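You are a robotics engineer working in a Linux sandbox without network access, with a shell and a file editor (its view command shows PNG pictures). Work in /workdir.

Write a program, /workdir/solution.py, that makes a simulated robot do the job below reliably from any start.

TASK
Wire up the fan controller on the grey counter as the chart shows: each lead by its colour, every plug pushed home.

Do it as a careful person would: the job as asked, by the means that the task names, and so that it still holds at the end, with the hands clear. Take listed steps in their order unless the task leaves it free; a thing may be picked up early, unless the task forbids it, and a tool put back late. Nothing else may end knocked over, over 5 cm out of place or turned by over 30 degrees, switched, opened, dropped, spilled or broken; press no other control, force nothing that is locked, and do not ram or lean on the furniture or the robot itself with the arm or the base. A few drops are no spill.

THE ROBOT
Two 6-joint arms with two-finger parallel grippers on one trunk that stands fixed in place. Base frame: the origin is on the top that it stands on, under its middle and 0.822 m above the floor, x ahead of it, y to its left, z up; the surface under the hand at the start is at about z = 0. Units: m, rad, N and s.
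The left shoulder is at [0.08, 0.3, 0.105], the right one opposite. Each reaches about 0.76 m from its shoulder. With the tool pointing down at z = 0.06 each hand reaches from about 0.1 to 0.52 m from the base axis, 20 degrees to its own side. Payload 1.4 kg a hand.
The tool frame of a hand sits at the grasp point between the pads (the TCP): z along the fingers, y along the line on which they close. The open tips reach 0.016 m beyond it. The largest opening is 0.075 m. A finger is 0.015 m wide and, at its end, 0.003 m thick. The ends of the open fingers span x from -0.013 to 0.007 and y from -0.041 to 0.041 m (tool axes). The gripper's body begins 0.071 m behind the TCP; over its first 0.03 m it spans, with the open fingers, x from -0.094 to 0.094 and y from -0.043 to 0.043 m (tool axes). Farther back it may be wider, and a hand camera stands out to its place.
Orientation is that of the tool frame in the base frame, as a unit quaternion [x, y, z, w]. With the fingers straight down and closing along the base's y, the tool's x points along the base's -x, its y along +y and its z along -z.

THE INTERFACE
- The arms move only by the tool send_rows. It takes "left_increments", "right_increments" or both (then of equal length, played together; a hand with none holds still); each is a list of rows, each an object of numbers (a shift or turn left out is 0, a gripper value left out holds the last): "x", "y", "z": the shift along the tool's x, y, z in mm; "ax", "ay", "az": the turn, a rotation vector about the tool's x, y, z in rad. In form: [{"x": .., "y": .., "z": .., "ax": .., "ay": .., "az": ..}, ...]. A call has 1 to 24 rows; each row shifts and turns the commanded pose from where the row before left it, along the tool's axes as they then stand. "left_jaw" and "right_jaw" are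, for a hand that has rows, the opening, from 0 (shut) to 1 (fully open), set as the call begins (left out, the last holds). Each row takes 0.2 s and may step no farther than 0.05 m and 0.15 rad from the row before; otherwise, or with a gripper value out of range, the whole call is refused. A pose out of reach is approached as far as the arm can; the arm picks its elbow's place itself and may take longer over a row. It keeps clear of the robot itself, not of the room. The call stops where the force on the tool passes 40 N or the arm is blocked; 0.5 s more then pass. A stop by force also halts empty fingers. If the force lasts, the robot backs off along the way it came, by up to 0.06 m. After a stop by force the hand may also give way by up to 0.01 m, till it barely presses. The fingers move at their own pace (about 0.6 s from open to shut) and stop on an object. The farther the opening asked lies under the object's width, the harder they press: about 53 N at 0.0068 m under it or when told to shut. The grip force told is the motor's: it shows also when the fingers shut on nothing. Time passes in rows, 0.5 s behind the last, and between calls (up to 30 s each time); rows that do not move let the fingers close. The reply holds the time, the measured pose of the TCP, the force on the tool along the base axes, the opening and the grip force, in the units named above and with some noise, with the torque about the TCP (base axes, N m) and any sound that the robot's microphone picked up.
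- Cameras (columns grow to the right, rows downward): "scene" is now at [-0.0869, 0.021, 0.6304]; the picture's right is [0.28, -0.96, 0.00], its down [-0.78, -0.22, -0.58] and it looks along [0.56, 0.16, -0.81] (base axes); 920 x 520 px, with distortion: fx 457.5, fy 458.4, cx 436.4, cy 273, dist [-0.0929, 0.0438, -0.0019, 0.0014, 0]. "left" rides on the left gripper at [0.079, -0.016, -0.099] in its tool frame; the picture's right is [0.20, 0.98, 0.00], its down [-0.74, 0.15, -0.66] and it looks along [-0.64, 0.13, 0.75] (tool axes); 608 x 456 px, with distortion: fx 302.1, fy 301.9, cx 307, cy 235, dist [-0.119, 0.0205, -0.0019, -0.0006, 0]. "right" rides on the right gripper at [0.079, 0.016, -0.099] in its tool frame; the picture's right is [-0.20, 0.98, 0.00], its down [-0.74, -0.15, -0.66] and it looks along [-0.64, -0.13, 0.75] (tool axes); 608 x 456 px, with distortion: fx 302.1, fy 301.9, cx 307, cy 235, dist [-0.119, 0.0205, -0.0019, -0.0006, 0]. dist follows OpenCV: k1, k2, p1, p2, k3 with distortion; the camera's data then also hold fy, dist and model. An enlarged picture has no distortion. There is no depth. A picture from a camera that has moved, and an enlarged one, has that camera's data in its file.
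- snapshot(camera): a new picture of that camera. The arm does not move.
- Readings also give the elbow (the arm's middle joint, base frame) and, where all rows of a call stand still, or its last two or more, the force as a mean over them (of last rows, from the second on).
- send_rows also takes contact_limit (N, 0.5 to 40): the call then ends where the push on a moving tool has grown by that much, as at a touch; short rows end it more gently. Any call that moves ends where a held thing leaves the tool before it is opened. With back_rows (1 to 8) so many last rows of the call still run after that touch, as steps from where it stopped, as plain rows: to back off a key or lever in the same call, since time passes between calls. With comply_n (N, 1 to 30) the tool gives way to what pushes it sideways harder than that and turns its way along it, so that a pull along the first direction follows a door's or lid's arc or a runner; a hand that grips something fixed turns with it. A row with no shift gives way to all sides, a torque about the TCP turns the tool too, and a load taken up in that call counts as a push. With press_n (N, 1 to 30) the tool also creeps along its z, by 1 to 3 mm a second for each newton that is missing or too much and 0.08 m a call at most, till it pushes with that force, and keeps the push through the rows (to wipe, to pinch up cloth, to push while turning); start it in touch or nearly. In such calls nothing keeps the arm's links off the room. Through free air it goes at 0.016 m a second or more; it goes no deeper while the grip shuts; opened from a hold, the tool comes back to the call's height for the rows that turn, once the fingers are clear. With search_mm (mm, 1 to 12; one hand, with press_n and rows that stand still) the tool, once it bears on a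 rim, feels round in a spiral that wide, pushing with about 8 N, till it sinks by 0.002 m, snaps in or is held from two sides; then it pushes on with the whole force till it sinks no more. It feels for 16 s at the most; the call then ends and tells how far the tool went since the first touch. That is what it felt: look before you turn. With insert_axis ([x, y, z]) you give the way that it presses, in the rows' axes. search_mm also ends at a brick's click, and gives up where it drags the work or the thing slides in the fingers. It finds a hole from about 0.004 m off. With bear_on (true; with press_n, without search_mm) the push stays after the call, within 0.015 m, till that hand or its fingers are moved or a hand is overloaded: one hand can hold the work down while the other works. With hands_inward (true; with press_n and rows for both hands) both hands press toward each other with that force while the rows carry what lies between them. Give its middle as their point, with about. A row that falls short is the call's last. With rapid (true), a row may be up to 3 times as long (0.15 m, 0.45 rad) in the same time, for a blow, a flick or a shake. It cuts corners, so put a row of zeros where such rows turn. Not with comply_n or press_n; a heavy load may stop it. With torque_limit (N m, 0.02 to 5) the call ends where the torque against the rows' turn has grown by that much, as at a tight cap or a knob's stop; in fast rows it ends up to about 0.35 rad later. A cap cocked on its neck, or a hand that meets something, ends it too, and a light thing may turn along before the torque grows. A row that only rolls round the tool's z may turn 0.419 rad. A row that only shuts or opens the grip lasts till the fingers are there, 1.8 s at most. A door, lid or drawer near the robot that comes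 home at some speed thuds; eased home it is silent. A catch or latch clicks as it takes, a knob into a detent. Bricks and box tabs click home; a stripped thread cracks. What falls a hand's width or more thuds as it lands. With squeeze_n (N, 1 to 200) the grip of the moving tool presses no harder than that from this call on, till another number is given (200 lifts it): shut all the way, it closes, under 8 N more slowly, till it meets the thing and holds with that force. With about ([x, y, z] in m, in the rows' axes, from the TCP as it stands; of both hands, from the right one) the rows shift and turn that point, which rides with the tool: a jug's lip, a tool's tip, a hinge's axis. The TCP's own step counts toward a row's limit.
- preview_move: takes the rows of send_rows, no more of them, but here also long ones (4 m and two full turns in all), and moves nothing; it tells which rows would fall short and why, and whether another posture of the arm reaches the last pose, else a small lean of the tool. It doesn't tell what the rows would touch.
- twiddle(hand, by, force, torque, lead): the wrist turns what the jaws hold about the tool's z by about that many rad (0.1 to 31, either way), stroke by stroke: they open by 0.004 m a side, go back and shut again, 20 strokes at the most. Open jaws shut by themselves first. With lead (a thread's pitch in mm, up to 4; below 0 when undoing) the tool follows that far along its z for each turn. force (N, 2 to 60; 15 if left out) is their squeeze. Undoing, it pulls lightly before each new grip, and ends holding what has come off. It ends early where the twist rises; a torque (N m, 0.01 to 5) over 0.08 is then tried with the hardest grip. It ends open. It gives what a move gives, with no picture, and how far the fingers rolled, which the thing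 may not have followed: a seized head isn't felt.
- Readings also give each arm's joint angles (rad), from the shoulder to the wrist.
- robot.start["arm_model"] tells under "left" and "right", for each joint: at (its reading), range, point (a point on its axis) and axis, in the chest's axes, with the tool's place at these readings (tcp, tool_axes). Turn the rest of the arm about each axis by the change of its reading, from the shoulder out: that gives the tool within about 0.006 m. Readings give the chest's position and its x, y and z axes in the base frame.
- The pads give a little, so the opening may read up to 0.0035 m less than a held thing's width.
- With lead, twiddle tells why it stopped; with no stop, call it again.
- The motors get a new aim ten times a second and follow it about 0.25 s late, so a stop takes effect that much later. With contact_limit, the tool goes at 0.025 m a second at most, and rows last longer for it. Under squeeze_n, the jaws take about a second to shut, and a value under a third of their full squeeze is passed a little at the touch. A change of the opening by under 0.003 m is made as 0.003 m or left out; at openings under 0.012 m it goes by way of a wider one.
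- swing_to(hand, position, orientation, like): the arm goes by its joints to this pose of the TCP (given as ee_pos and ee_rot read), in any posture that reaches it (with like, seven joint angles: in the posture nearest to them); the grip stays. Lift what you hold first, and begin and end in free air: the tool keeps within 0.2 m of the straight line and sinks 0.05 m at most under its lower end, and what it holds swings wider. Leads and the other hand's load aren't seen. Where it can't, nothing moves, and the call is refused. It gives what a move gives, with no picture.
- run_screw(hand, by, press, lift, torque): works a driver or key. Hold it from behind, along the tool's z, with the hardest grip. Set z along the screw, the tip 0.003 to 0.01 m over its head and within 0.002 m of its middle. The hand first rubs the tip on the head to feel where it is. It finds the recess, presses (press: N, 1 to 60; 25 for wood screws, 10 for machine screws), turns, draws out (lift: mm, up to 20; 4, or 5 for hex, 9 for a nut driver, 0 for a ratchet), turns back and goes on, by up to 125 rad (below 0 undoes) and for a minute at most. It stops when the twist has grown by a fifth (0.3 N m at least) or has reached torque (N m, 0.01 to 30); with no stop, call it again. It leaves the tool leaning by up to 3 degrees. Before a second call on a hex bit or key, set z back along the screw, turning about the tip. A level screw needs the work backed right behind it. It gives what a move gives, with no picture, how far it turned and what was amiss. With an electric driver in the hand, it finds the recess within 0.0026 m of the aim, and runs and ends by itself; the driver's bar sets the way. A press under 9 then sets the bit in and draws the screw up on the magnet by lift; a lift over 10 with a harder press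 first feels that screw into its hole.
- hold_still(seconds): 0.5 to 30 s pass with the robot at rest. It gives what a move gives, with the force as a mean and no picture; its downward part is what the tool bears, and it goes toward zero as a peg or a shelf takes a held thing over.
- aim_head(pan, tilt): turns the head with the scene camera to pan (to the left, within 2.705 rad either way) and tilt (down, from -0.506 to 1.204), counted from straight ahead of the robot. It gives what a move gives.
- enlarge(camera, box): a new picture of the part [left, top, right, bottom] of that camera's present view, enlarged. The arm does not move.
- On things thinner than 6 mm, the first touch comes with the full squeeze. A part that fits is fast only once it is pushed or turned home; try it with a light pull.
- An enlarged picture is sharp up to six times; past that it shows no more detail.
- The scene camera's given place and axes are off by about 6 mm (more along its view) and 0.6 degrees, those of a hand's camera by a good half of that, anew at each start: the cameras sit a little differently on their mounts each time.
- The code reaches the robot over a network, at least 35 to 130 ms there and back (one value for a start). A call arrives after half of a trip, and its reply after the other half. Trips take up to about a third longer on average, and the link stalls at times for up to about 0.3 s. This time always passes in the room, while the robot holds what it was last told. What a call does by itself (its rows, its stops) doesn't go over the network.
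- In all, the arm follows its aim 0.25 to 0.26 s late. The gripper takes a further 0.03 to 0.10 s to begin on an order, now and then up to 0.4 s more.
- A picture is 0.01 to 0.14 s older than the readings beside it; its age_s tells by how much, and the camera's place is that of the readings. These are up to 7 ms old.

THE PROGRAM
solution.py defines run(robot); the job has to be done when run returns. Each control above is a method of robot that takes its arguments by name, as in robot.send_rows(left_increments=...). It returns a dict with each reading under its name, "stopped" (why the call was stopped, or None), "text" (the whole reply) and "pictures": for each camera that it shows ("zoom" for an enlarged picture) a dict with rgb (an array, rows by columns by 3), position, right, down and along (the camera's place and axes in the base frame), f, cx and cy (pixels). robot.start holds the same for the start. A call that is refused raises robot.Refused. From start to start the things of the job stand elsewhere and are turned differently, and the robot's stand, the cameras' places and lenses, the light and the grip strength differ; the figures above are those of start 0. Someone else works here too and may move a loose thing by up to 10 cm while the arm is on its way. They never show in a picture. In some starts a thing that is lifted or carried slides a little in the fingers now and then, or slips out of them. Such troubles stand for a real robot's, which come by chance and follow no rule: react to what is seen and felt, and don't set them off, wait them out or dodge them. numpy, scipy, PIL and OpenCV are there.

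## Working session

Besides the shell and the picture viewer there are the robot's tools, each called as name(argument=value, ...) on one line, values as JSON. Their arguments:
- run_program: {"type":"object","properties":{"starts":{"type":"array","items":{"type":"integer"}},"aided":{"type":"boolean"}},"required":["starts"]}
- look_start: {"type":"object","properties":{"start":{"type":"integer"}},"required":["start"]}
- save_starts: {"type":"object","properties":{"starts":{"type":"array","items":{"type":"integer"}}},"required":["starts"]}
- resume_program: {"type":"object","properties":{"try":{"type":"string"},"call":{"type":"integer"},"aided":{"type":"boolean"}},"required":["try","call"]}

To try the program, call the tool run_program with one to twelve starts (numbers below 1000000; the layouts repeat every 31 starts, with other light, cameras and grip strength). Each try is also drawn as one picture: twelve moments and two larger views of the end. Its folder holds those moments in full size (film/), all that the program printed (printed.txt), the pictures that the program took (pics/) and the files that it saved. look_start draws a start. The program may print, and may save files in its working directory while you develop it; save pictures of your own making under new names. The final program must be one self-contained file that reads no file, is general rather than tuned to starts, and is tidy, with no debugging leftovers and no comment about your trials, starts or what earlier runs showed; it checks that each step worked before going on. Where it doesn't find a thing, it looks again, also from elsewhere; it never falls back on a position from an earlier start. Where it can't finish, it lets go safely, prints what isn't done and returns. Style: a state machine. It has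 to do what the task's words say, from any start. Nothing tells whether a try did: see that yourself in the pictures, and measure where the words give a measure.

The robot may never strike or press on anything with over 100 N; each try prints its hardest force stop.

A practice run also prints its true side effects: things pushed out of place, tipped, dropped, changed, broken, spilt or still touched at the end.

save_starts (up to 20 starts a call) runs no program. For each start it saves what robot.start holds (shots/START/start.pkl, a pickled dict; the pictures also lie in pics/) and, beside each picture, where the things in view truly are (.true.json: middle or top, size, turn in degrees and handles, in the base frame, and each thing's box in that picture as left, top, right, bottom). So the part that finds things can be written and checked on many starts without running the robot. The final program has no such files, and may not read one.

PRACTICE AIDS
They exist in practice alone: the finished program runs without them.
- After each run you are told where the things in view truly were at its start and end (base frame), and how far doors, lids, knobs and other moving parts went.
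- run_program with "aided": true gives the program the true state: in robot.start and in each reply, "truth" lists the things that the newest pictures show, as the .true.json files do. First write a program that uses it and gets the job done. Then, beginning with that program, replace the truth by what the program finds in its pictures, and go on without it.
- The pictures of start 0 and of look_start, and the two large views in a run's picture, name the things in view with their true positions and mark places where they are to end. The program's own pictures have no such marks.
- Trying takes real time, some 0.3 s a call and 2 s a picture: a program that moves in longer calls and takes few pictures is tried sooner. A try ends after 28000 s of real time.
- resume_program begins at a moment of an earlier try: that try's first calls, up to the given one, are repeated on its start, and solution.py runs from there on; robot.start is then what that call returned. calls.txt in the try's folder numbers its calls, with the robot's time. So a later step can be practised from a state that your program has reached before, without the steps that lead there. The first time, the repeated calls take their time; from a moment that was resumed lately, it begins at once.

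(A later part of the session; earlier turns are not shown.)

```bash
cd /workdir && cat dev/parts/50_job.py
```

```text
# --------------------------------------------------------------------------- the job

class Held:
    """A plug in the fingers (tool frame)."""

    def __init__(self, colour, pose, score):
        self.pose, self.score, self.angle = pose, score, pose[3]
        (self.front,), (self.axis,) = held_pose(pose[None])
        self.tip = self.front + PIN_LENGTH[colour] * self.axis
        self.pivot = self.front - (BODY - 0.002) * self.axis
        self.length = norm(self.tip - self.pivot)

    def standoff(self, lean):
        """How far the pivot is from a wall that the plug leans on, by its tip or by its front."""
        return max(self.length * np.sin(lean) + 0.0018, norm(self.front - self.pivot) * np.sin(lean) + CORNER_RADIUS)


@dataclass
class Plan:
    """How a plug is to be taken, and where to lay it down if it cannot go straight to its socket."""
    cost: float
    plug: Plug
    grip: Grip
    rest: Plug = None


class Job:
    """The state machine: each state is a method that returns the next one."""

    def __init__(self, robot):
        self.robot = robot
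        self.arms = {hand: Arm(robot, hand) for hand in SIDE}
        self.counter = Counter(robot)
        self.attempts = dict.fromkeys(PIN_LENGTH, 0)
        self.colour = self.socket = self.other_end = None
        self.plan = self.arm = self.held = self.fixture = self.ring = self.ring_radius = self.level = self.stroke = None
        self.seating, self.failures = {}, []
        self.turnings = self.approaches = self.jams = 0

    def run(self):
        state = self.prepare
        while state:
            try:
                state = state()
            except (Setback, self.robot.Refused) as trouble:
                print(f"{self.colour} lead, {self.socket}: {trouble}")
                state = self.recover

    # ---- moving about

    def travel(self, place, axes, **options):
        """Takes the working arm to a pose, clear of everything that stands on the way."""
        arm = self.arm
        way = self.counter.route(arm.hand, arm.posture, arm.solve(place, axes), self.held.tip if self.held else PINCH)
        if not arm.follow(way[1:] if arm.parked else way, **options):
            raise Setback("the arm was stopped on its way")

    def park(self, arm):
        """Takes an arm out of the scene camera's sight."""
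        if not arm.parked:
            arm.parked = arm.follow([at_height(arm.hand, arm.posture, max(arm.place[2], 0.24)), PARK[arm.hand]], step=0.045)
            arm.told = arm.place, arm.axes

    def use(self, arm):
        """Makes this the working arm, with the other one out of its way."""
        for other in self.arms.values():
            if other is not arm:
                self.park(other)
        self.arm = arm

    def hover(self, part, grip, height):
        """Takes the open hand to that height over a plug or cable that it has seen; returns where it will take it."""
        arm, (place, axes) = self.arm, part.grasp(grip)
        above, axes = arm.told[0] + (place - arm.place) * [1, 1, 0], axes @ arm.axes.T @ arm.told[1]
        if not arm.play([(above, axes), (above + (place[2] + height - arm.place[2]) * UP, axes)], 0.012,
                        rest=1, opening=PICK_OPENING):
            raise Setback("the hand cannot get to the lead")
        return place

    # ---- planning

    def awkwardness(self, plug, grip):
        """What it costs to work at a plug with this grip; infinite where the hand cannot get there."""
        place, axes = plug.grasp(grip)
        for shift in (-0.05 * axes[:, 2], 0.04 * UP, 0):
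            if (joints := inverse(grip.hand, place + shift, axes, 0.07)) is None:
                return np.inf
        room = self.counter.clearance(place, axes)
        if room < -0.008:
            return np.inf
        cramped = 1.2 * ramp(room, 0.008, -0.002) + 70 * max(-room, 0) + 0.8 * ramp(joints[2], 2.45, 2.65)
        hidden = plug.centre[2] < 0.03 and self.counter.sight_margin(place + axes @ self.arms[grip.hand].lens.origin,
                                                                     plug.centre + 0.008 * plug.axis) < 0
        return cramped + hidden + 2.4 * abs(grip.roll) + self.counter.intrusion(place, axes)

    def insertions(self, hand, tilts, margin):
        """Cost, heading and tilt of the ways for this arm to work at the present socket, the best first."""
        socket, options = self.counter.socket(self.socket), []
        home = bearing(shoulder(hand) - socket)
        for turn, tilt in product(np.linspace(-0.8, 0.8, 9), tilts):
            axes = tool_axes(home + turn, -tilt)
            place = socket + REACH * UP - axes @ PINCH
            room = min(self.counter.clearance(place + 0.01 * UP, axes), 0.02)
            if room > margin / 2 and inverse(hand, place + 0.02 * UP - margin * direction(home), axes, 0.1) is not None:
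                intrusion = self.counter.intrusion(place, axes, self.socket)
                options.append((0.01 * abs(turn) + 0.06 * tilt + 0.06 * intrusion - room, home + turn, tilt))
        return sorted(options)

    def least_angle(self, hand):
        """The least angle between fingers and plug with which this arm can work at the present socket."""
        return min(tilt for _, _, tilt in self.insertions(hand, INSERT_TILTS, 0.012))

    def wall(self, hand, angle):
        """The best case wall for standing up a plug held at that angle: a point of its edge, the way in, two tool tilts."""
        counter, options = self.counter, []
        socket, least = counter.socket(self.socket), max(self.least_angle(hand) - 0.04, INSERT_TILTS[2])
        for (edge, normal), last, skew in product(counter.walls(), (least, least + 0.1, least + 0.2), (0, 0.3, -0.3)):
            inward, first = direction(bearing(normal) + skew), max(min(angle - EASY_LEAN, STEEPEST_TILT), last)
            drop, out = 0.036 * np.cos(angle - first), 0.036 * np.sin(angle - first)  # from the pivot to the pin's tip
            height = OVER_WALL - 0.036 + drop
            poses = [(edge + up * UP - back * inward - axes @ PIVOT, axes) for up, back, tilt in (
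                (0.06, 0.02, first), (drop, 0.006, first), (height, 0.024 + out, first),
                (height, 0.025, first), (OVER_WALL + WALL_SLIDE, 0.006, last - LAST_LEAN))
                for axes in [tool_axes(bearing(inward), -tilt)]]
            tether = norm(edge - counter.socket(self.other_end)) if self.other_end in counter.seated else 0
            if tether > TETHER or angle - first > GREATEST_LEAN or any(inverse(hand, *pose, 0.08) is None for pose in poses):
                continue
            room = min(counter.clearance(place + 0.004 * UP, axes, 0.012) for place, axes in poses)
            if room > 0.004:
                detour = norm(edge - self.arms[hand].place) + 2 * norm(edge - socket) + 2 * norm(edge - shoulder(hand))
                risk = (2 * abs(skew) + 0.3 * ramp(tether, TETHER - 0.07, TETHER) + ramp(room, 0.011, 0.004)
                        + counter.intrusion(*poses[3]) + 0.5 * counter.intrusion(*poses[3], self.socket))
                options.append((detour + risk + 1.5 * last, edge, inward, first, last))
        return min(options, key=lambda option: option[0])[1:] if options else None

    def seating_grips(self):
        """The cost of each hand and angle of grip from which a plug can be brought into the present socket."""
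        grips, socket = {}, self.counter.socket(self.socket)
        for hand in SIDE:
            if ways := self.insertions(hand, INSERT_TILTS, 0.012):
                crossing = ramp(self.counter.arch_distance(np.linspace(socket, shoulder(hand), 30)).min(), 0.045, 0.035)
                grips |= {(hand, angle): 5 * ways[0][0] + crossing + 0.3 * angle
                          for angle in PICK_ANGLES if self.wall(hand, angle)}
        least = min((cost for (_, angle), cost in grips.items() if angle > np.pi / 2 - PICK_TILT), default=0)
        return {grip: 0.31 + cost - least for grip, cost in grips.items() if cost < least + 0.24}

    def seating_picks(self, plug, rolls):
        """Cost and grip of the ways to take a plug from which it can be seated."""
        return [(cost, Grip(hand, tilt, roll)) for (hand, angle), cost in self.seating.items() for roll in rolls
                if abs(tilt := np.pi / 2 - plug.dip - angle) < PICK_TILT]

    def spots(self):
        """Places on the open counter that the present lead can reach, and a measure of the clutter there."""
        counter = self.counter
        grid = lattice(np.arange(0.10, 0.50, 0.025), np.arange(-0.35, 0.58, 0.025), [0.006])
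        blocks = np.vstack([CASES, TABS, BACKDROP])
        free = (block_distance(counter.to_panel(grid), blocks) > 0.035) & (block_distance(grid, ROBOT_FEET) > 0.04)
        free &= counter.sight_margin(counter.view.origin, grid) > 0.02
        if self.other_end in counter.seated:
            free &= norm(grid - counter.socket(self.other_end), axis=1) < TETHER - 0.08
        return grid[free], counter.clutter([colour for colour in PIN_LENGTH if colour != self.colour])

    def resting_poses(self, plug):
        """Cost and pose of the ways for a plug to lie, the cheapest first, and how far its cable will turn it back."""
        spots, clutter = self.spots()
        trailing = spots - plug.centre + 0.14 * direction(plug.heading)
        haul = norm(spots - plug.centre, axis=1) + 0.25 * ramp(norm(trailing, axis=1), 0.13, 0.03)
        haul += sum(0.15 * ramp(norm(spots - centre, axis=1), 0.09, 0.03) for centre, _ in self.failures)
        options = []
        for heading in np.radians(np.arange(0, 360, 15)):
            axis, strains = direction(heading), wrap(bearing(trailing.T) - heading)
            crowding = np.max([ramp(clutter(spots + along * axis), 0.02, 0.008)
                               for along in (0.02, 0, -0.02, -0.04)], axis=0)
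            costs = haul + 0.08 * abs(strains) + 0.03 * abs(wrap(heading - plug.heading)) + 0.15 * crowding
            options += [(cost, Plug(spot, axis), 0.8 * strain) for cost, spot, strain in zip(costs, spots, strains)]
        return sorted(options, key=lambda option: option[0])

    def ready(self, plug):
        """Whether a hand can easily take a plug that lies like this and seat it."""
        return any(self.awkwardness(plug, grip) < 0.05 for _, grip in self.seating_picks(plug, [0])[::-1])

    def lay_plan(self, plug, grip, poses, cable=None):
        """The cheapest way to lay a plug, taken itself or by its cable, where it can be taken for seating; else None."""
        for share in (1, 0.6, 0):
            for cost, rest, spring in poses:
                turns = np.linspace(min(share * spring, 0) - 0.3, max(share * spring, 0) + 0.3, 4)
                goal = cable.carried(plug, rest) if cable else rest
                if self.awkwardness(goal, replace(grip, roll=0)) < 0.05 and all(
                        self.ready(Plug(rest.centre, direction(rest.heading + turn))) for turn in turns):
                    return Plan(1.3 - 0.5 * share + cost, cable or plug, grip, goal)
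        return None

    def effort(self, part, grip):
        """The cost of taking a plug or a piece of cable with this grip; what has failed at its place costs more."""
        return self.awkwardness(part, grip) + sum(
            0.15 + 0.25 * (grip.hand == other.hand and grip.flipped == other.flipped) + 0.3 * (grip == other)
            for centre, other in self.failures if norm(centre - part.centre) < 0.015)

    def plans(self, plug):
        """Ways to get this plug into a hand that can seat it."""
        found = [Plan(cost + self.effort(plug, grip), plug, grip) for cost, grip in self.seating_picks(plug, PICK_ROLLS)]
        if all(plan.cost > 0.9 for plan in found):
            poses = self.resting_poses(plug)
            for hand, flipped in product(SIDE, (False, True)):
                effort, grip = min(((self.effort(plug, grip := Grip(hand, tilt, roll, flipped)), grip)
                                    for tilt in LAY_TILTS for roll in PICK_ROLLS), key=lambda option: option[0])
                if effort < np.inf and (plan := self.lay_plan(plug, grip, poses)):
                    found.append(replace(plan, cost=plan.cost + effort))
        if all(plan.cost > 1.7 for plan in found):
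            found += self.tug_plans(plug)
        return [plan for plan in found if plan.cost < np.inf]

    def tug_plans(self, plug=None):
        """Ways to draw a plug into the open by its cable; an unseen one is taken to be far from the seated end."""
        counter, options = self.counter, []
        clutter = counter.clutter([colour for colour in PIN_LENGTH if colour != self.colour])
        for cable in counter.cable(self.colour):
            behind = (plug.centre - cable.centre) @ plug.axis if plug else 1
            away = (norm(cable.centre - plug.centre + 0.03 * plug.axis) if plug
                    else max(0.3 - norm(cable.centre - counter.socket(self.other_end)), 0) / 2)
            if behind > 0.026 and away < 0.13:
                cost = 7 * away + 0.5 * ramp(clutter(cable.centre[None])[0], 0.02, 0.008)
                options += [(cost + self.effort(cable, grip := Grip(hand, tilt, 0, flipped)), cable, grip)
                            for hand, tilt, flipped in product(SIDE, LAY_TILTS[:3], (False, True))]
        for effort, cable, grip in sorted(options, key=lambda option: option[0])[:4]:
            poses = [pose for pose in self.resting_poses(plug or cable) if norm(pose[1].centre - (plug or cable).centre) > 0.07]
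            if effort < np.inf and (plan := self.lay_plan(plug or cable, grip, poses, cable)):
                return [replace(plan, cost=plan.cost + effort + 0.5)]
        return []

    def lookout(self, point):
        """The arm and posture whose camera looks at this point from near and along the rows, high over the leads."""
        options = []
        for arm, turn, tilt, back, aside in product(self.arms.values(), np.linspace(-1.8, 1.8, 9), np.linspace(-0.6, 0.9, 5),
                                                    np.arange(-0.1, 0.4, 0.05), np.linspace(-0.12, 0.12, 5)):
            place = point + [-back, aside, LOOKOUT_HEIGHT]
            axes = tool_axes(bearing(shoulder(arm.hand) - place) + turn, tilt)
            if (joints := inverse(arm.hand, place, axes, 0.05)) is not None:
                sight = point - place - axes @ arm.lens.origin
                off_middle = norm(arm.lens.axes @ axes.T @ unit(sight) - [0, -0.15, 1])
                crowding = ramp(self.counter.clearance(place, axes), 0.04, 0.02) + ramp(joints[2], 2.3, 2.6)
                options.append((norm(sight[:2]) + abs(sight[0]) + max(off_middle, 0.2) + crowding, arm, joints))
        return min(options, key=lambda option: option[0])[1:]

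    def failed_at(self, plug):
        """How often a plug was tried for at this place."""
        return sum(norm(centre - plug.centre) < 0.015 for centre, _ in self.failures)

    def choose(self, plugs):
< truncated lines 253-367 >
...ne and finds a plug for it."""
        counter = self.counter
        for arm in self.arms.values():
            self.park(arm)
        counter.photograph()
        for name in [name for name in counter.seated if counter.looks_empty(name)]:
            print(f"The plug in {name} has come out.")
            del counter.seated[name]
        empty = [(colour, socket, other) for colour, *ends in WIRING for socket, other in (ends, ends[::-1])
                 if socket not in counter.seated and self.attempts[colour] < 20]
        if not empty:
            return self.finish
        self.colour, self.socket, self.other_end = min(empty, key=lambda entry: self.attempts[entry[0]] // 14)
        self.attempts[self.colour] += 1
        self.seating = self.seating_grips()
        plugs = counter.loose_plugs(self.colour, counter.view, counter.colour_map(self.colour), counter.grey)
        return self.choose([plug for plug in plugs if self.failed_at(plug) < 4]) or self.search

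    def search(self):
        """Looks for the plug with the hand cameras, from above and behind the cases; else it is drawn out by its cable."""
        counter = self.counter
        stations = counter.to_base([(0.11, 0.17, 0), (0.11, 0, 0), (0.11, -0.24, 0), (-0.1, 0.22, 0), (-0.1, -0.15, 0)])
        doubtful = []
        for station in sorted(stations, key=lambda station: norm(station - counter.socket(self.socket))):
            arm, posture = self.lookout(station)
            self.use(arm)
            if not arm.follow([at_height(arm.hand, arm.posture, LOOKOUT_HEIGHT + 0.02), posture]):
                raise Setback("the arm was stopped on its way")
            view = arm.look_round()
            grey = arm.grey * np.median(view.rgb) / arm.grey.mean()
            plugs = [plug for plug in counter.loose_plugs(self.colour, view, view.colour_map(self.colour, grey), grey)
                     if self.failed_at(plug) < 3]
            if state := self.choose([plug for plug in plugs if plug.score > 0.8]):
                return state
            doubtful += plugs
        self.attempts[self.colour] += 1
        if state := self.adopt(self.tug_plans()) or self.choose(doubtful):
            return state
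        raise Setback("no plug is seen where a hand can take it")

    def pick(self):
        """Comes down over the plug in steps, looking each time, and takes it near its rear end."""
        arm, planned, grip = self.arm, self.plan.plug, self.plan.grip
        expected = Plug(arm.own_place(planned.centre), planned.axis)
        place, axes = expected.grasp(grip)
        self.travel(place - 0.05 * axes[:, 2], axes, opening=PICK_OPENING)
        plug = self.sight_plug(expected, 400, (0.024, 0.6, 0.005), (0.06, np.pi, 0.01))
        shift = plug.centre - expected.centre
        found = Plug(planned.centre + shift * (norm(shift) > 0.018), plug.axis)
        awkward = self.awkwardness(found, grip) > self.awkwardness(planned, grip) + 0.3
        if plug.score > 0.63 and planned.score < 1 and (awkward or plug.axis @ planned.axis < 0.95):
            if state := self.choose([found]):
                return state
        self.failures.append((planned.centre, grip))
        for height, width in ((0.022, 220), (0.012, 200), (0.012, 200), (0.012, 200)):
            if plug.score < 0.63:
                raise Setback("the plug is not where it was")
            place = self.hover(plug, grip, height)
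            if height < 0.02:
                arm.lower(place - 0.004 * UP)
            seen = self.sight_plug(plug, width, (0.012, 0.3, 0.003), (0.025, 0.6, 0.008))
            plug = seen if seen.score > 0.6 or height > 0.02 else plug
            if height < 0.02:
                error = plug.grasp(grip)[0] - arm.place
                if error[2] > -0.0035 and abs(error @ plug.axis) < 0.0035 and norm(error[:2]) < 0.006:
                    break
                if -0.013 < error[2] < -0.0035:
                    arm.grip(2 * PICK_OPENING)  # wipes aside what lies under a finger
                arm.shift(0.014 * UP)
        else:
            raise Setback("the fingers do not get down round the plug")
        arm.grip(0, squeeze_n=FIRM_GRIP)
        if not arm.holds_plug():
            raise Setback("the fingers missed the plug")
        if norm(offset := plug.centre - planned.centre) < 0.03:
            arm.offsets.append((planned.centre, offset))
        arm.rise(0.04)
        if self.plan.rest:
            return self.lay_down
        self.sight_held(np.array([REACH - 0.001, -0.004, 0, np.pi / 2 - grip.tilt - plug.dip, 0, 0]), DOUBT_TAKEN)
        return self.stand

    def tug(self):
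        """Takes the lead by its cable."""
        arm, planned, grip = self.arm, self.plan.plug, self.plan.grip
        self.failures.append((planned.centre, grip))
        cable = Cable(arm.own_place(planned.centre), planned.axis)
        place, axes = cable.grasp(grip)
        self.travel(place - 0.05 * axes[:, 2], axes, opening=PICK_OPENING)
        for height, reach in ((0.022, 0.03), (0.012, 0.012)):
            view = arm.look_at(cable.centre, 300)
            mask = view.colour_map(self.colour, arm.grey * np.median(view.rgb) / arm.grey.mean())
            if pieces := [(centre, axis) for centre, axis in find_cable(view, mask, cable.centre, reach)
                          if abs(axis @ cable.axis) > 0.8]:
                centre, axis = min(pieces, key=lambda piece: norm(piece[0] - cable.centre))
                cable = Cable(centre + (cable.centre - centre) @ axis * axis, axis * np.sign(axis @ cable.axis))
            place = self.hover(cable, grip, height)
        arm.lower(place - 0.004 * UP)
        arm.grip(0, squeeze_n=CABLE_GRIP)
        if arm.opening < 0.0008:
            raise Setback("the fingers missed the cable")
        arm.rise(0.04)
        return self.lay_down

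    def lay_down(self):
        """Puts the plug where a hand can take it for seating."""
        arm, plan = self.arm, self.plan
        place, axes = plan.rest.grasp(replace(plan.grip, roll=0))
        place = arm.own_place(place)
        self.travel(place + 0.04 * UP, axes)
        arm.lower(place)
        arm.grip(PICK_OPENING)
        arm.rise(0.05)
        return self.survey

    def stand(self):
        """Unless the plug stands upright enough in the fingers, feels for a case's top with it and dips it by the wall."""
        arm, held = self.arm, self.held
        if not (0.010 < held.pose[0] < 0.0295 and abs(held.pose[1] + 0.003) < 0.009):
            raise Setback("the plug sits badly in the fingers")
        if held.angle < min(self.least_angle(arm.hand) + 0.35 + 0.05 * self.turnings, STEEPEST_TILT + 0.04):
            return self.carry
        self.turnings += 1
        self.fixture = self.wall(arm.hand, held.angle)
        if self.turnings > 5 or not self.fixture:
            raise Setback("the plug cannot be stood up in the fingers")
        edge, inward, tilt, _ = self.fixture
        axes, spot = tool_axes(bearing(inward), -tilt), arm.own_place(edge) + 0.014 * inward
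        self.travel(spot + 0.035 * UP - axes @ held.tip, axes)
        arm.steer(held.tip, spot + 0.014 * UP, step=0.008)
        touched = not arm.lower(arm.place - 0.03 * UP)
        place, axes = arm.place, arm.axes
        arm.shift(0.012 * UP, rest=1)
        self.sight_held(held.pose, DOUBT_TAKEN)  # the touch turns it a little
        held = self.held
        if touched:
            spot[2] = (place + axes @ held.tip)[2] + 0.001
        arm.steer(held.tip, spot + 0.008 * UP - 0.034 * inward, step=0.008)
        arm.steer(held.tip, spot + (OVER_WALL - held.length) * UP - 0.034 * inward, step=0.006)
        self.fixture = spot[2], *self.fixture[1:]
        return self.swing

    def swing(self):
        """Leads the hand over the plug's tip in a light grip, so that the wall swings the plug upright."""
        arm, held = self.arm, self.held
        top, inward, first, last = self.fixture
        for count in range(8):
            before = arm.where(held.tip)
            arm.shift(0.007 * inward + np.clip(top + OVER_WALL - held.length - before[2], -0.003, 0.003) * UP,
                      step=0.004, rest=1)
            if count and (arm.where(held.tip) - before) @ inward < 0.003:
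                break
        start, lean = arm.where(held.pivot), np.arcsin(arm.axes @ held.axis @ inward)
        wall = start + held.standoff(lean) * inward + (top + OVER_WALL - held.length - start[2]) * UP
        arm.shift(-0.005 * inward, step=0.004)
        arm.grip(0, squeeze_n=LIGHT_GRIP)
        goal = last if held.angle - last < GREATEST_SWING else held.angle - PART_SWING
        tilt = min(goal - LAST_LEAN, first)
        for done, part in ((0, 0.3), (0.3, 0.55), (0.55, 0.75), (0.75, 0.9), (0.9, 1)):
            turn = Rotation.from_rotvec((part - done) * (first - tilt) * np.cross(inward, UP)).as_matrix()
            left = lean + part * (goal - tilt - lean)
            height = held.length * np.cos(left) + WALL_SLIDE * min(0.2 + part, 1)
            arm.steer(held.pivot, wall - held.standoff(left) * inward + height * UP, turn, 0.003)
            if not arm.holds_plug():
                break
        arm.grip(0, squeeze_n=FIRM_GRIP)
        arm.shift(-0.012 * inward)
        arm.rise(0.035)
        self.sight_held(held.pose + [0.002, -0.002, 0, goal + 0.1 - held.angle, 0, 0], DOUBT_TAKEN)
        return self.stand

    def carry(self):
        """Brings the plug over its socket."""
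        arm, socket = self.arm, self.counter.socket(self.socket)
        self.ring, self.ring_radius, self.level = arm.own_place(socket), RING_RADIUS, np.eye(3)
        self.jams = 0
        ways = self.insertions(arm.hand, [self.held.angle], 0)
        if not ways:
            raise Setback("the socket is out of reach with this grip")
        axes = tool_axes(ways[0][1], -self.held.angle)
        for aside in (0, 0.016, -0.016):
            self.travel(self.ring + 0.04 * UP + aside * axes[:, 1] - axes @ self.held.tip, axes)
            arm.settle(-0.012 * UP)
            if self.sight_socket(RING_SOUGHT, 330):
                break
        else:
            raise Setback("the socket is not seen under the plug")
        self.sight_held(self.held.pose, DOUBT_TAKEN / 2)
        arm.offsets.append((socket, self.ring - socket))
        return self.aim

    def aim(self):
        """Brings the pin's tip over the hole and sets the plug straight; corrections shrink where the arm overshoots."""
        arm, gain, last = self.arm, 1.0, np.zeros(3)
        self.approaches += 1
        if self.approaches > 10:
            raise Setback("the plug does not go in")
        for count in range(8):
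            if self.held.angle > STEEPEST_TILT + 0.1:
                return self.stand
            if self.held.angle < INSERT_TILTS[0] - 0.15:
                raise Setback("the plug has folded in the fingers")
            straight = self.lean < 0.025 + 0.004 * count
            if count and straight and self.miss < 0.0007 + 0.0001 * count and -0.007 < self.depth < -0.001:
                break
            turn = np.eye(3) if straight else turn_between(self.axes @ self.held.axis, self.way_in)
            error = self.to_hole + (0.004 if self.depth > -0.018 else 0.008) * UP
            if error @ last < -0.3 * (last @ last):
                gain = max(0.6 * gain, 0.4)
            swing = (np.eye(3) - turn) @ self.axes @ self.held.tip
            arm.settle(gain * error + swing, turn)
            if not self.sight_socket(RING_KNOWN if count or self.approaches > 1 else RING_NEARED):
                return self.carry
            last = error
        return self.enter

    def enter(self):
        """Lowers the pin into the hole; one that rests on the rim looks sunk too, but sinks no deeper under a push."""
        stroke = self.stroke = Stroke(self.arm, self.held.tip, -self.depth)
        stroke.advance(5, TOUCH_FORCE)
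        seen = self.sight_socket(RING_KNOWN)
        before, aside = self.sunk
        if not seen or before > -0.001 and aside < 0.0013:
            stroke.advance(4, max(ENTRY_FORCE, stroke.force + 3))
            seen &= self.sight_socket(RING_KNOWN)
            sunk, aside = self.sunk
            if not seen or stroke.snapped or aside < 0.0015 and sunk > np.clip(before + 0.001, 0.002, 0.005):
                return self.push
        if stroke.touched and self.lean < 0.1:
            self.gauge_ring()
        return self.withdraw

    def push(self):
        """Pushes the plug home: till it has snapped in, or its body is down on the ring, and it stands firm."""
        stroke = self.stroke
        for _ in range(6):
            firm = stroke.advance(3, GREATEST_FORCE)
            if firm and (stroke.snapped or self.sight_socket(RING_KNOWN)
                         and self.sunk[0] > PIN_LENGTH[self.colour] - 0.0008 and self.sunk[1] < 0.001):
                self.counter.seated[self.socket] = self.colour
                return self.release
            if firm or not stroke.snapped and self.sight_socket(RING_KNOWN) and self.lean > 0.14:
                break
        self.jams += 1
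        return self.withdraw

    def withdraw(self):
        """Lifts the pin off the socket; after a jam, high enough for a fresh look at the whole plug."""
        arm, stroke = self.arm, self.stroke
        jammed = self.sunk[0] > 0.004 or self.lean > 0.1
        for rise in (0.014, 0.024) if jammed else (0.001, 0.008, 0.014):
            arm.play([(stroke.start + rise * UP, stroke.axes)], 0.003, rest=2)
            if self.sight_socket(*(RING_SOUGHT, 280) if jammed else (RING_KNOWN,)) and self.depth < -0.002:
                break
        if jammed:
            self.sight_held(self.held.pose, DOUBT_TAKEN)
        return self.aim

    def release(self):
        arm = self.arm
        self.failures.clear()
        self.stroke.ease()
        arm.grip(PICK_OPENING)
        arm.shift(-0.08 * arm.axes[:, 2], step=0.01, contact_limit=5)
        return self.survey

    def recover(self):
        """Lifts the hand clear; a plug that it still holds goes back on the open counter."""
        arm, plan = self.arm, self.plan
        if not arm or arm.parked:
            return self.survey
        if arm.holds_plug() and not plan.rest:
            arm.grip(0, squeeze_n=FIRM_GRIP)
            arm.rise(0.04, 0.005)
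            here = Plug(arm.place * [1, 1, 0], direction(bearing(arm.axes[:, 0])))
            self.plan = self.lay_plan(here, Grip(arm.hand, 0.55), self.resting_poses(here))
            if self.plan:
                return self.lay_down
        arm.grip(PICK_OPENING, squeeze_n=FIRM_GRIP)
        arm.rise(0.04)
        return self.survey

    def finish(self):
        for arm in self.arms.values():
            self.park(arm)
        missing = [socket for socket in SOCKETS if socket not in self.counter.seated]
        print("Not done: no plug is home in " + ", ".join(missing) if missing else "All twelve plugs are home.")
        return None


def run(robot):
    Job(robot).run()
```

```bash
cd /workdir && cat dev/parts/00_head.py dev/parts/10_kin.py
```

```text
"""Wires the fan controller: each plug is picked up, stood upright in the fingers and pushed into its socket."""
import re
from dataclasses import dataclass, replace
from itertools import permutations, product

import cv2
import numpy as np
from numpy.linalg import norm
from scipy.spatial.transform import Rotation

# The chart, in an order that keeps the finished arches of cable on the far side of the working arm.
WIRING = [("red", "controller POWER", "battery POWER"), ("blue", "controller FAN", "blower FAN"),
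          ("white", "controller ALARM", "buzzer ALARM"), ("green", "controller MEAT", "hub MEAT"),
          ("yellow", "controller PIT", "hub PIT"), ("orange", "battery LIGHT", "grill LIGHT")]

# The leads: hue range in degrees, and the measures of their plugs.
HUES = {"red": (-14, 12), "orange": (17, 35), "yellow": (39, 76), "green": (115, 160), "blue": (205, 240)}
PIN_LENGTH = {"yellow": 0.014, "green": 0.014, "white": 0.014, "blue": 0.0095, "red": 0.0095, "orange": 0.0095}
PIN_RADIUS = {"yellow": 0.00175, "green": 0.00175, "white": 0.00175, "blue": 0.00275, "red": 0.00275, "orange": 0.00275}
TAPER, TIP_SHARE = 0.0019, 0.55  # the length of a pin's tapered end, and what is left of its radius there
BODY, RADIUS, CORNER_RADIUS, CHAMFER = 0.028, 0.0056, 0.006, 0.00065
BOOT = [(-0.029, 0.0039), (-0.037, 0.0029)]  # two places along the boot, from the body's front, and its radii there
CABLE_RADIUS = 0.002
TETHER = 0.35  # how far from its seated end a lead's free plug may be taken

# The screwed-down devices, measured from the controller's middle socket: sockets (x, y), blocks (x0, x1, y0, y1, top).
RING_RADIUS, TOP = 0.0095, 0.040
SOCKETS = {
    "controller PIT": (0, 0.1), "controller MEAT": (0, 0.05), "controller ALARM": (0, 0),
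    "controller FAN": (0, -0.05), "controller POWER": (0, -0.1),
    "hub PIT": (0.1825, 0.249), "hub MEAT": (0.1825, 0.193), "buzzer ALARM": (0.1825, 0.0705),
    "blower FAN": (0.1825, -0.0595), "battery POWER": (0.1825, -0.1915), "battery LIGHT": (0.1825, -0.2475),
    "grill LIGHT": (0.1825, -0.369)}
CASES = np.array([(-0.034, 0.075, -0.124, 0.124, TOP), (0.149, 0.222, 0.162, 0.279, TOP),
                  (0.149, 0.222, 0.033, 0.107, TOP), (0.149, 0.222, -0.099, -0.018, TOP),
                  (0.149, 0.222, -0.278, -0.160, TOP), (0.149, 0.222, -0.405, -0.331, TOP)])
TABS = np.array([(0.008, 0.032, -0.146, 0.146, 0.005), (0.173, 0.198, -0.427, 0.301, 0.005)])
BACKDROP = np.array([(0.230, 0.290, 0.239, 0.259, 0.135), (0.230, 0.290, 0.183, 0.203, 0.135),  # probes
                     (0.222, 0.262, 0.048, 0.092, 0.07), (0.222, 0.295, -0.138, -0.020, 0.045),  # beacon, blower
                     (0.220, 0.290, -0.379, -0.359, 0.14), (0.265, 0.325, -0.397, -0.341, 0.135),  # lamp
                     (0.285, 0.400, -0.300, 0.220, 0.50)])  # chart

# The robot: links, joint ranges, and what stands on the counter (base frame).
SIDE = {"left": 1, "right": -1}
UPPER_ARM, FOREARM, FOREARM_BEND, WRIST, HAND = 0.264, 0.2522, 0.2403, 0.074, np.array([0.044, 0.0, 0.166])
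JOINT_LOW = np.array([-2.58, -1.535, 0.55, -1.535, -1.535, -2.059])
JOINT_HIGH = np.array([2.58, 2.059, 3.054, 1.535, 1.535, 2.059])
WRIST_STIFFNESS = np.array([13.0, 11.0, 9.0])
JOINT_LAG = np.array([2.0, 5.0, 4.0, 9.0, 9.0, 8.0]) / 1000  # how far friction leaves a joint behind its command
PARK = {"left": np.array([1.45, 0.25, 1.1, 1.3, 0.0, 0.0]), "right": np.array([-0.9, -0.2, 1.5, 1.4, 0.0, 0.0])}
ROBOT_FEET = np.array([(0.0, 0.125, 0.24, 0.36, 0.165), (0.0, 0.125, -0.36, -0.24, 0.165),
                       (0.02, 0.10, 0.20, 0.40, 0.02), (0.02, 0.10, -0.40, -0.20, 0.02),
                       (-0.10, 0.07, -0.07, 0.07, 0.70)])

# The hand (tool frame): edges of an open finger, balls (x, y, z, radius) that fill a finger and the rest.
FINGER_EDGES = np.array([
    [[0.0045, 0.0373, 0.0158], [-0.0036, 0.0373, 0.0159]], [[-0.0033, 0.0373, 0.0164], [-0.0134, 0.0375, 0.0061]],
    [[0.0072, 0.0368, 0.0152], [0.0070, 0.0387, -0.0199]], [[0.0072, 0.0402, 0.0144], [0.0069, 0.0442, -0.0069]]])
FINGER_ENDS = np.array(list(product((-0.013, 0.007), (-0.012, 0.012), (0.016,))))  # their corners as they come down round a plug
FINGER_BALLS = np.vstack([[(0.001, 0.002, 0.011, 0.004), (0.001, 0.004, -0.020, 0.006), (-0.003, 0.012, -0.050, 0.012)],
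                          np.linspace((-0.012, 0.002, 0.001, 0.004), (-0.086, 0.008, -0.068, 0.006), 7)])
HAND_BALLS = np.array([(x, y, -0.092, 0.02) for x in (-0.074, -0.044, -0.012) for y in (-0.023, 0.023)]
                      + [(-0.044, 0, -0.13, 0.04), (-0.044, 0, -0.18, 0.04), (0.04, 0, -0.11, 0.02),
                         (0.088, -0.012, -0.11, 0.02), (0.088, 0.012, -0.11, 0.02)])
PINCH = np.array([0.001, 0.0, 0.011])  # where the pads hold a plug
REACH = 0.0215  # how far the plug's body is to stand out from there
FULL_OPENING, PICK_OPENING = 0.075, 0.020
LIGHT_GRIP, CABLE_GRIP, FIRM_GRIP = 6, 20, 200
LOOKOUT_HEIGHT = 0.18
TOUCH_FORCE, ENTRY_FORCE, HOME_FORCE, GREATEST_FORCE = 4.5, 11, 15, 27
PICK_ANGLES = np.radians([35, 46, 57, 66, 76, 88])  # between the fingers and a plug as it is taken
PICK_TILT = 0.6  # tilted farther, the fingers' backs meet the counter
PICK_ROLLS, LAY_TILTS = (0, 0.25, -0.25), np.radians([0, 15, -15, 30, -30])
INSERT_TILTS = np.radians(np.arange(11, 37, 3))
STEEPEST_TILT, EASY_LEAN, GREATEST_LEAN = np.radians([40, 34, 60])
PIVOT = np.array([-0.005, 0.0, 0.011])  # about where the rear end of its body lies, on which it turns in a light grip
GREATEST_SWING, PART_SWING, LAST_LEAN = np.radians([48, 35, 15])  # a longer swing is made in parts, or the soft arm overshoots
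OVER_WALL, WALL_SLIDE = 0.009, 0.003  # the pivot's height over a wall's edge, and how far the tip is drawn up the wall

# How far off a held plug may be from the expected reach, offset, side, angle and slew.
DOUBT_TAKEN = np.array([0.005, 0.004, 0.001, 0.18, 0.025])
DOUBT_FIRM = np.array([0.0007, 0.0007, 0.001, 0.03, 0.025])
DOUBT_SLIPPED = np.array([0.007, 0.005, 0.001, 0.60, 0.025])

# How far off a socket's ring may be from where it is expected: across the view, along it and in lean.
RING_SOUGHT, RING_NEARED, RING_KNOWN = (0.026, 0.015, 0.14), (0.007, 0.006, 0.04), (0.007, 0.002, 0.012)

UP = np.array([0.0, 0.0, 1.0])


class Setback(Exception):
    """A step did not work; the job goes on from a fresh look."""


def unit(vectors):
    return vectors / np.maximum(norm(vectors, axis=-1, keepdims=True), 1e-12)


def ramp(values, zero, one):
    return np.clip((values - zero) / (one - zero), 0, 1)


def wrap(angle):
    return (angle + np.pi) % (2 * np.pi) - np.pi


def lattice(*values):
    """Every combination of these values, one to a row."""
    return np.stack(np.meshgrid(*values), axis=-1).reshape(-1, len(values))


def bearing(vector):
    return np.arctan2(vector[1], vector[0])


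def direction(heading, rise=0.0):
    return np.stack([np.cos(heading) * np.cos(rise), np.sin(heading) * np.cos(rise), np.sin(rise) + 0 * heading], axis=-1)


# --------------------------------------------------------------------------- kinematics

def about(axis, angle):
    """Rotation about the x (0), y (1) or z (2) axis."""
    i, j = (axis + 1) % 3, (axis + 2) % 3
    matrix = np.eye(3)
    matrix[i, i] = matrix[j, j] = np.cos(angle)
    matrix[j, i], matrix[i, j] = np.sin(angle), -np.sin(angle)
    return matrix


def turn_between(start, end):
    """The shortest rotation that takes one direction to another."""
    axis = np.cross(start, end)
    return Rotation.from_rotvec(unit(axis) * np.arctan2(norm(axis), start @ end)).as_matrix()


def tool_axes(heading, tilt):
    """Fingers down with the camera's side toward heading; a positive tilt raises the camera."""
    return about(2, heading) @ about(1, -tilt) @ about(0, np.pi)


def shoulder(hand):
    return np.array([0.06, 0.3 * SIDE[hand], 0.105])


def forward(hand, joints):
    swing, lift, elbow, pitch, yaw, roll = joints
    reach = sum(length * np.array([np.sin(angle), 0, np.cos(angle)]) for length, angle in (
        (UPPER_ARM, lift), (FOREARM, lift + elbow - FOREARM_BEND), (WRIST, lift + elbow + pitch)))
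    axes = about(2, swing) @ about(1, lift + elbow + pitch) @ about(0, yaw) @ about(2, roll)
    return shoulder(hand) + about(2, swing) @ (reach + [0.02, 0, 0]) + axes @ HAND, axes


def inverse(hand, place, axes, spare=0.0):
    """Joint angles for a tool pose, or None unless every joint has that much to spare."""
    wrist = place - axes @ HAND - shoulder(hand)
    swing = bearing(wrist)
    local = about(2, -swing) @ axes
    pitch = np.arctan2(local[0, 2], local[2, 2]) % (2 * np.pi)
    out, up = norm(wrist[:2]) - 0.02 - WRIST * np.sin(pitch), wrist[2] - WRIST * np.cos(pitch)
    cosine = (out ** 2 + up ** 2 - UPPER_ARM ** 2 - FOREARM ** 2) / (2 * UPPER_ARM * FOREARM)
    if abs(cosine) > 1 or norm(wrist[:2]) < 0.07:
        return None
    bend = np.arccos(cosine)
    lift = np.arctan2(out, up) - np.arctan2(FOREARM * np.sin(bend), UPPER_ARM + FOREARM * cosine)
    joints = np.array([swing, lift, bend + FOREARM_BEND, pitch - lift - bend - FOREARM_BEND,
                       np.arcsin(np.clip(-local[1, 2], -1, 1)), np.arctan2(local[1, 0], local[1, 1])])
    return joints if np.all((joints > JOINT_LOW + spare) & (joints < JOINT_HIGH - spare)) else None


def jacobian(hand, joints, point):
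    """How a point of the tool moves with each joint."""
    places = np.array([place + axes @ point for place, axes in (
        forward(hand, joints + 1e-5 * step) for step in np.eye(7, 6))])
    return (places[:6] - places[6]).T / 1e-5


def moved(hand, joints, place):
    """The same arm with its tool at this place, or None; the hand swings outward no more than it must."""
    yaw, roll = np.clip(joints, JOINT_LOW + 0.06, JOINT_HIGH - 0.06)[4:]
    wrist, out = about(0, yaw) @ about(2, roll), (place - shoulder(hand))[:2]
    swing = bearing(out) - np.arcsin(np.clip((wrist @ HAND)[1] / norm(out), -1, 1))
    postures = (inverse(hand, place, about(2, swing) @ about(1, slant) @ wrist, 0.05)
                for slant in joints[1:4].sum() - np.arange(0, 1.6, 0.04))
    return next((posture for posture in postures if posture is not None), None)


def at_height(hand, joints, height):
    """The same arm with its tool straight above or below, as near to that height as it gets."""
    x, y, z = forward(hand, joints)[0]
    postures = (moved(hand, joints, np.array([x, y, level])) for level in np.linspace(height, z, 8))
    return next((posture for posture in postures if posture is not None), joints)


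def steps_through(postures, count):
    """Postures at even steps along the straight lines of the joints through these ones."""
    return [start + (end - start) * part / count for start, end in zip(postures, postures[1:])
            for part in range(count)] + [postures[-1]]


def link_points(hand, joints):
    """Points along the upper arm and the forearm."""
    place, axes = forward(hand, joints)
    elbow = shoulder(hand) + about(2, joints[0]) @ [0.02 + UPPER_ARM * np.sin(joints[1]), 0, UPPER_ARM * np.cos(joints[1])]
    return np.array(steps_through([shoulder(hand), elbow, place - axes @ HAND], 12))


def hand_balls(place, axes, opening):
    """Centres and radii of balls that fill the hand."""
    finger = FINGER_BALLS + [0, opening / 2, 0, 0]
    balls = np.vstack([finger, finger * [1, -1, 1, 1], HAND_BALLS])
    return place + balls[:, :3] @ axes.T, balls[:, 3]


def block_distance(points, blocks):
    """Distance of each point from the nearest block."""
    low = np.column_stack([blocks[:, 0], blocks[:, 2], -np.ones(len(blocks))])
    outside = np.maximum(low - points[..., None, :], points[..., None, :] - blocks[:, [1, 3, 4]])
    return (norm(np.maximum(outside, 0), axis=-1) + np.minimum(outside.max(axis=-1), 0)).min(axis=-1)
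```

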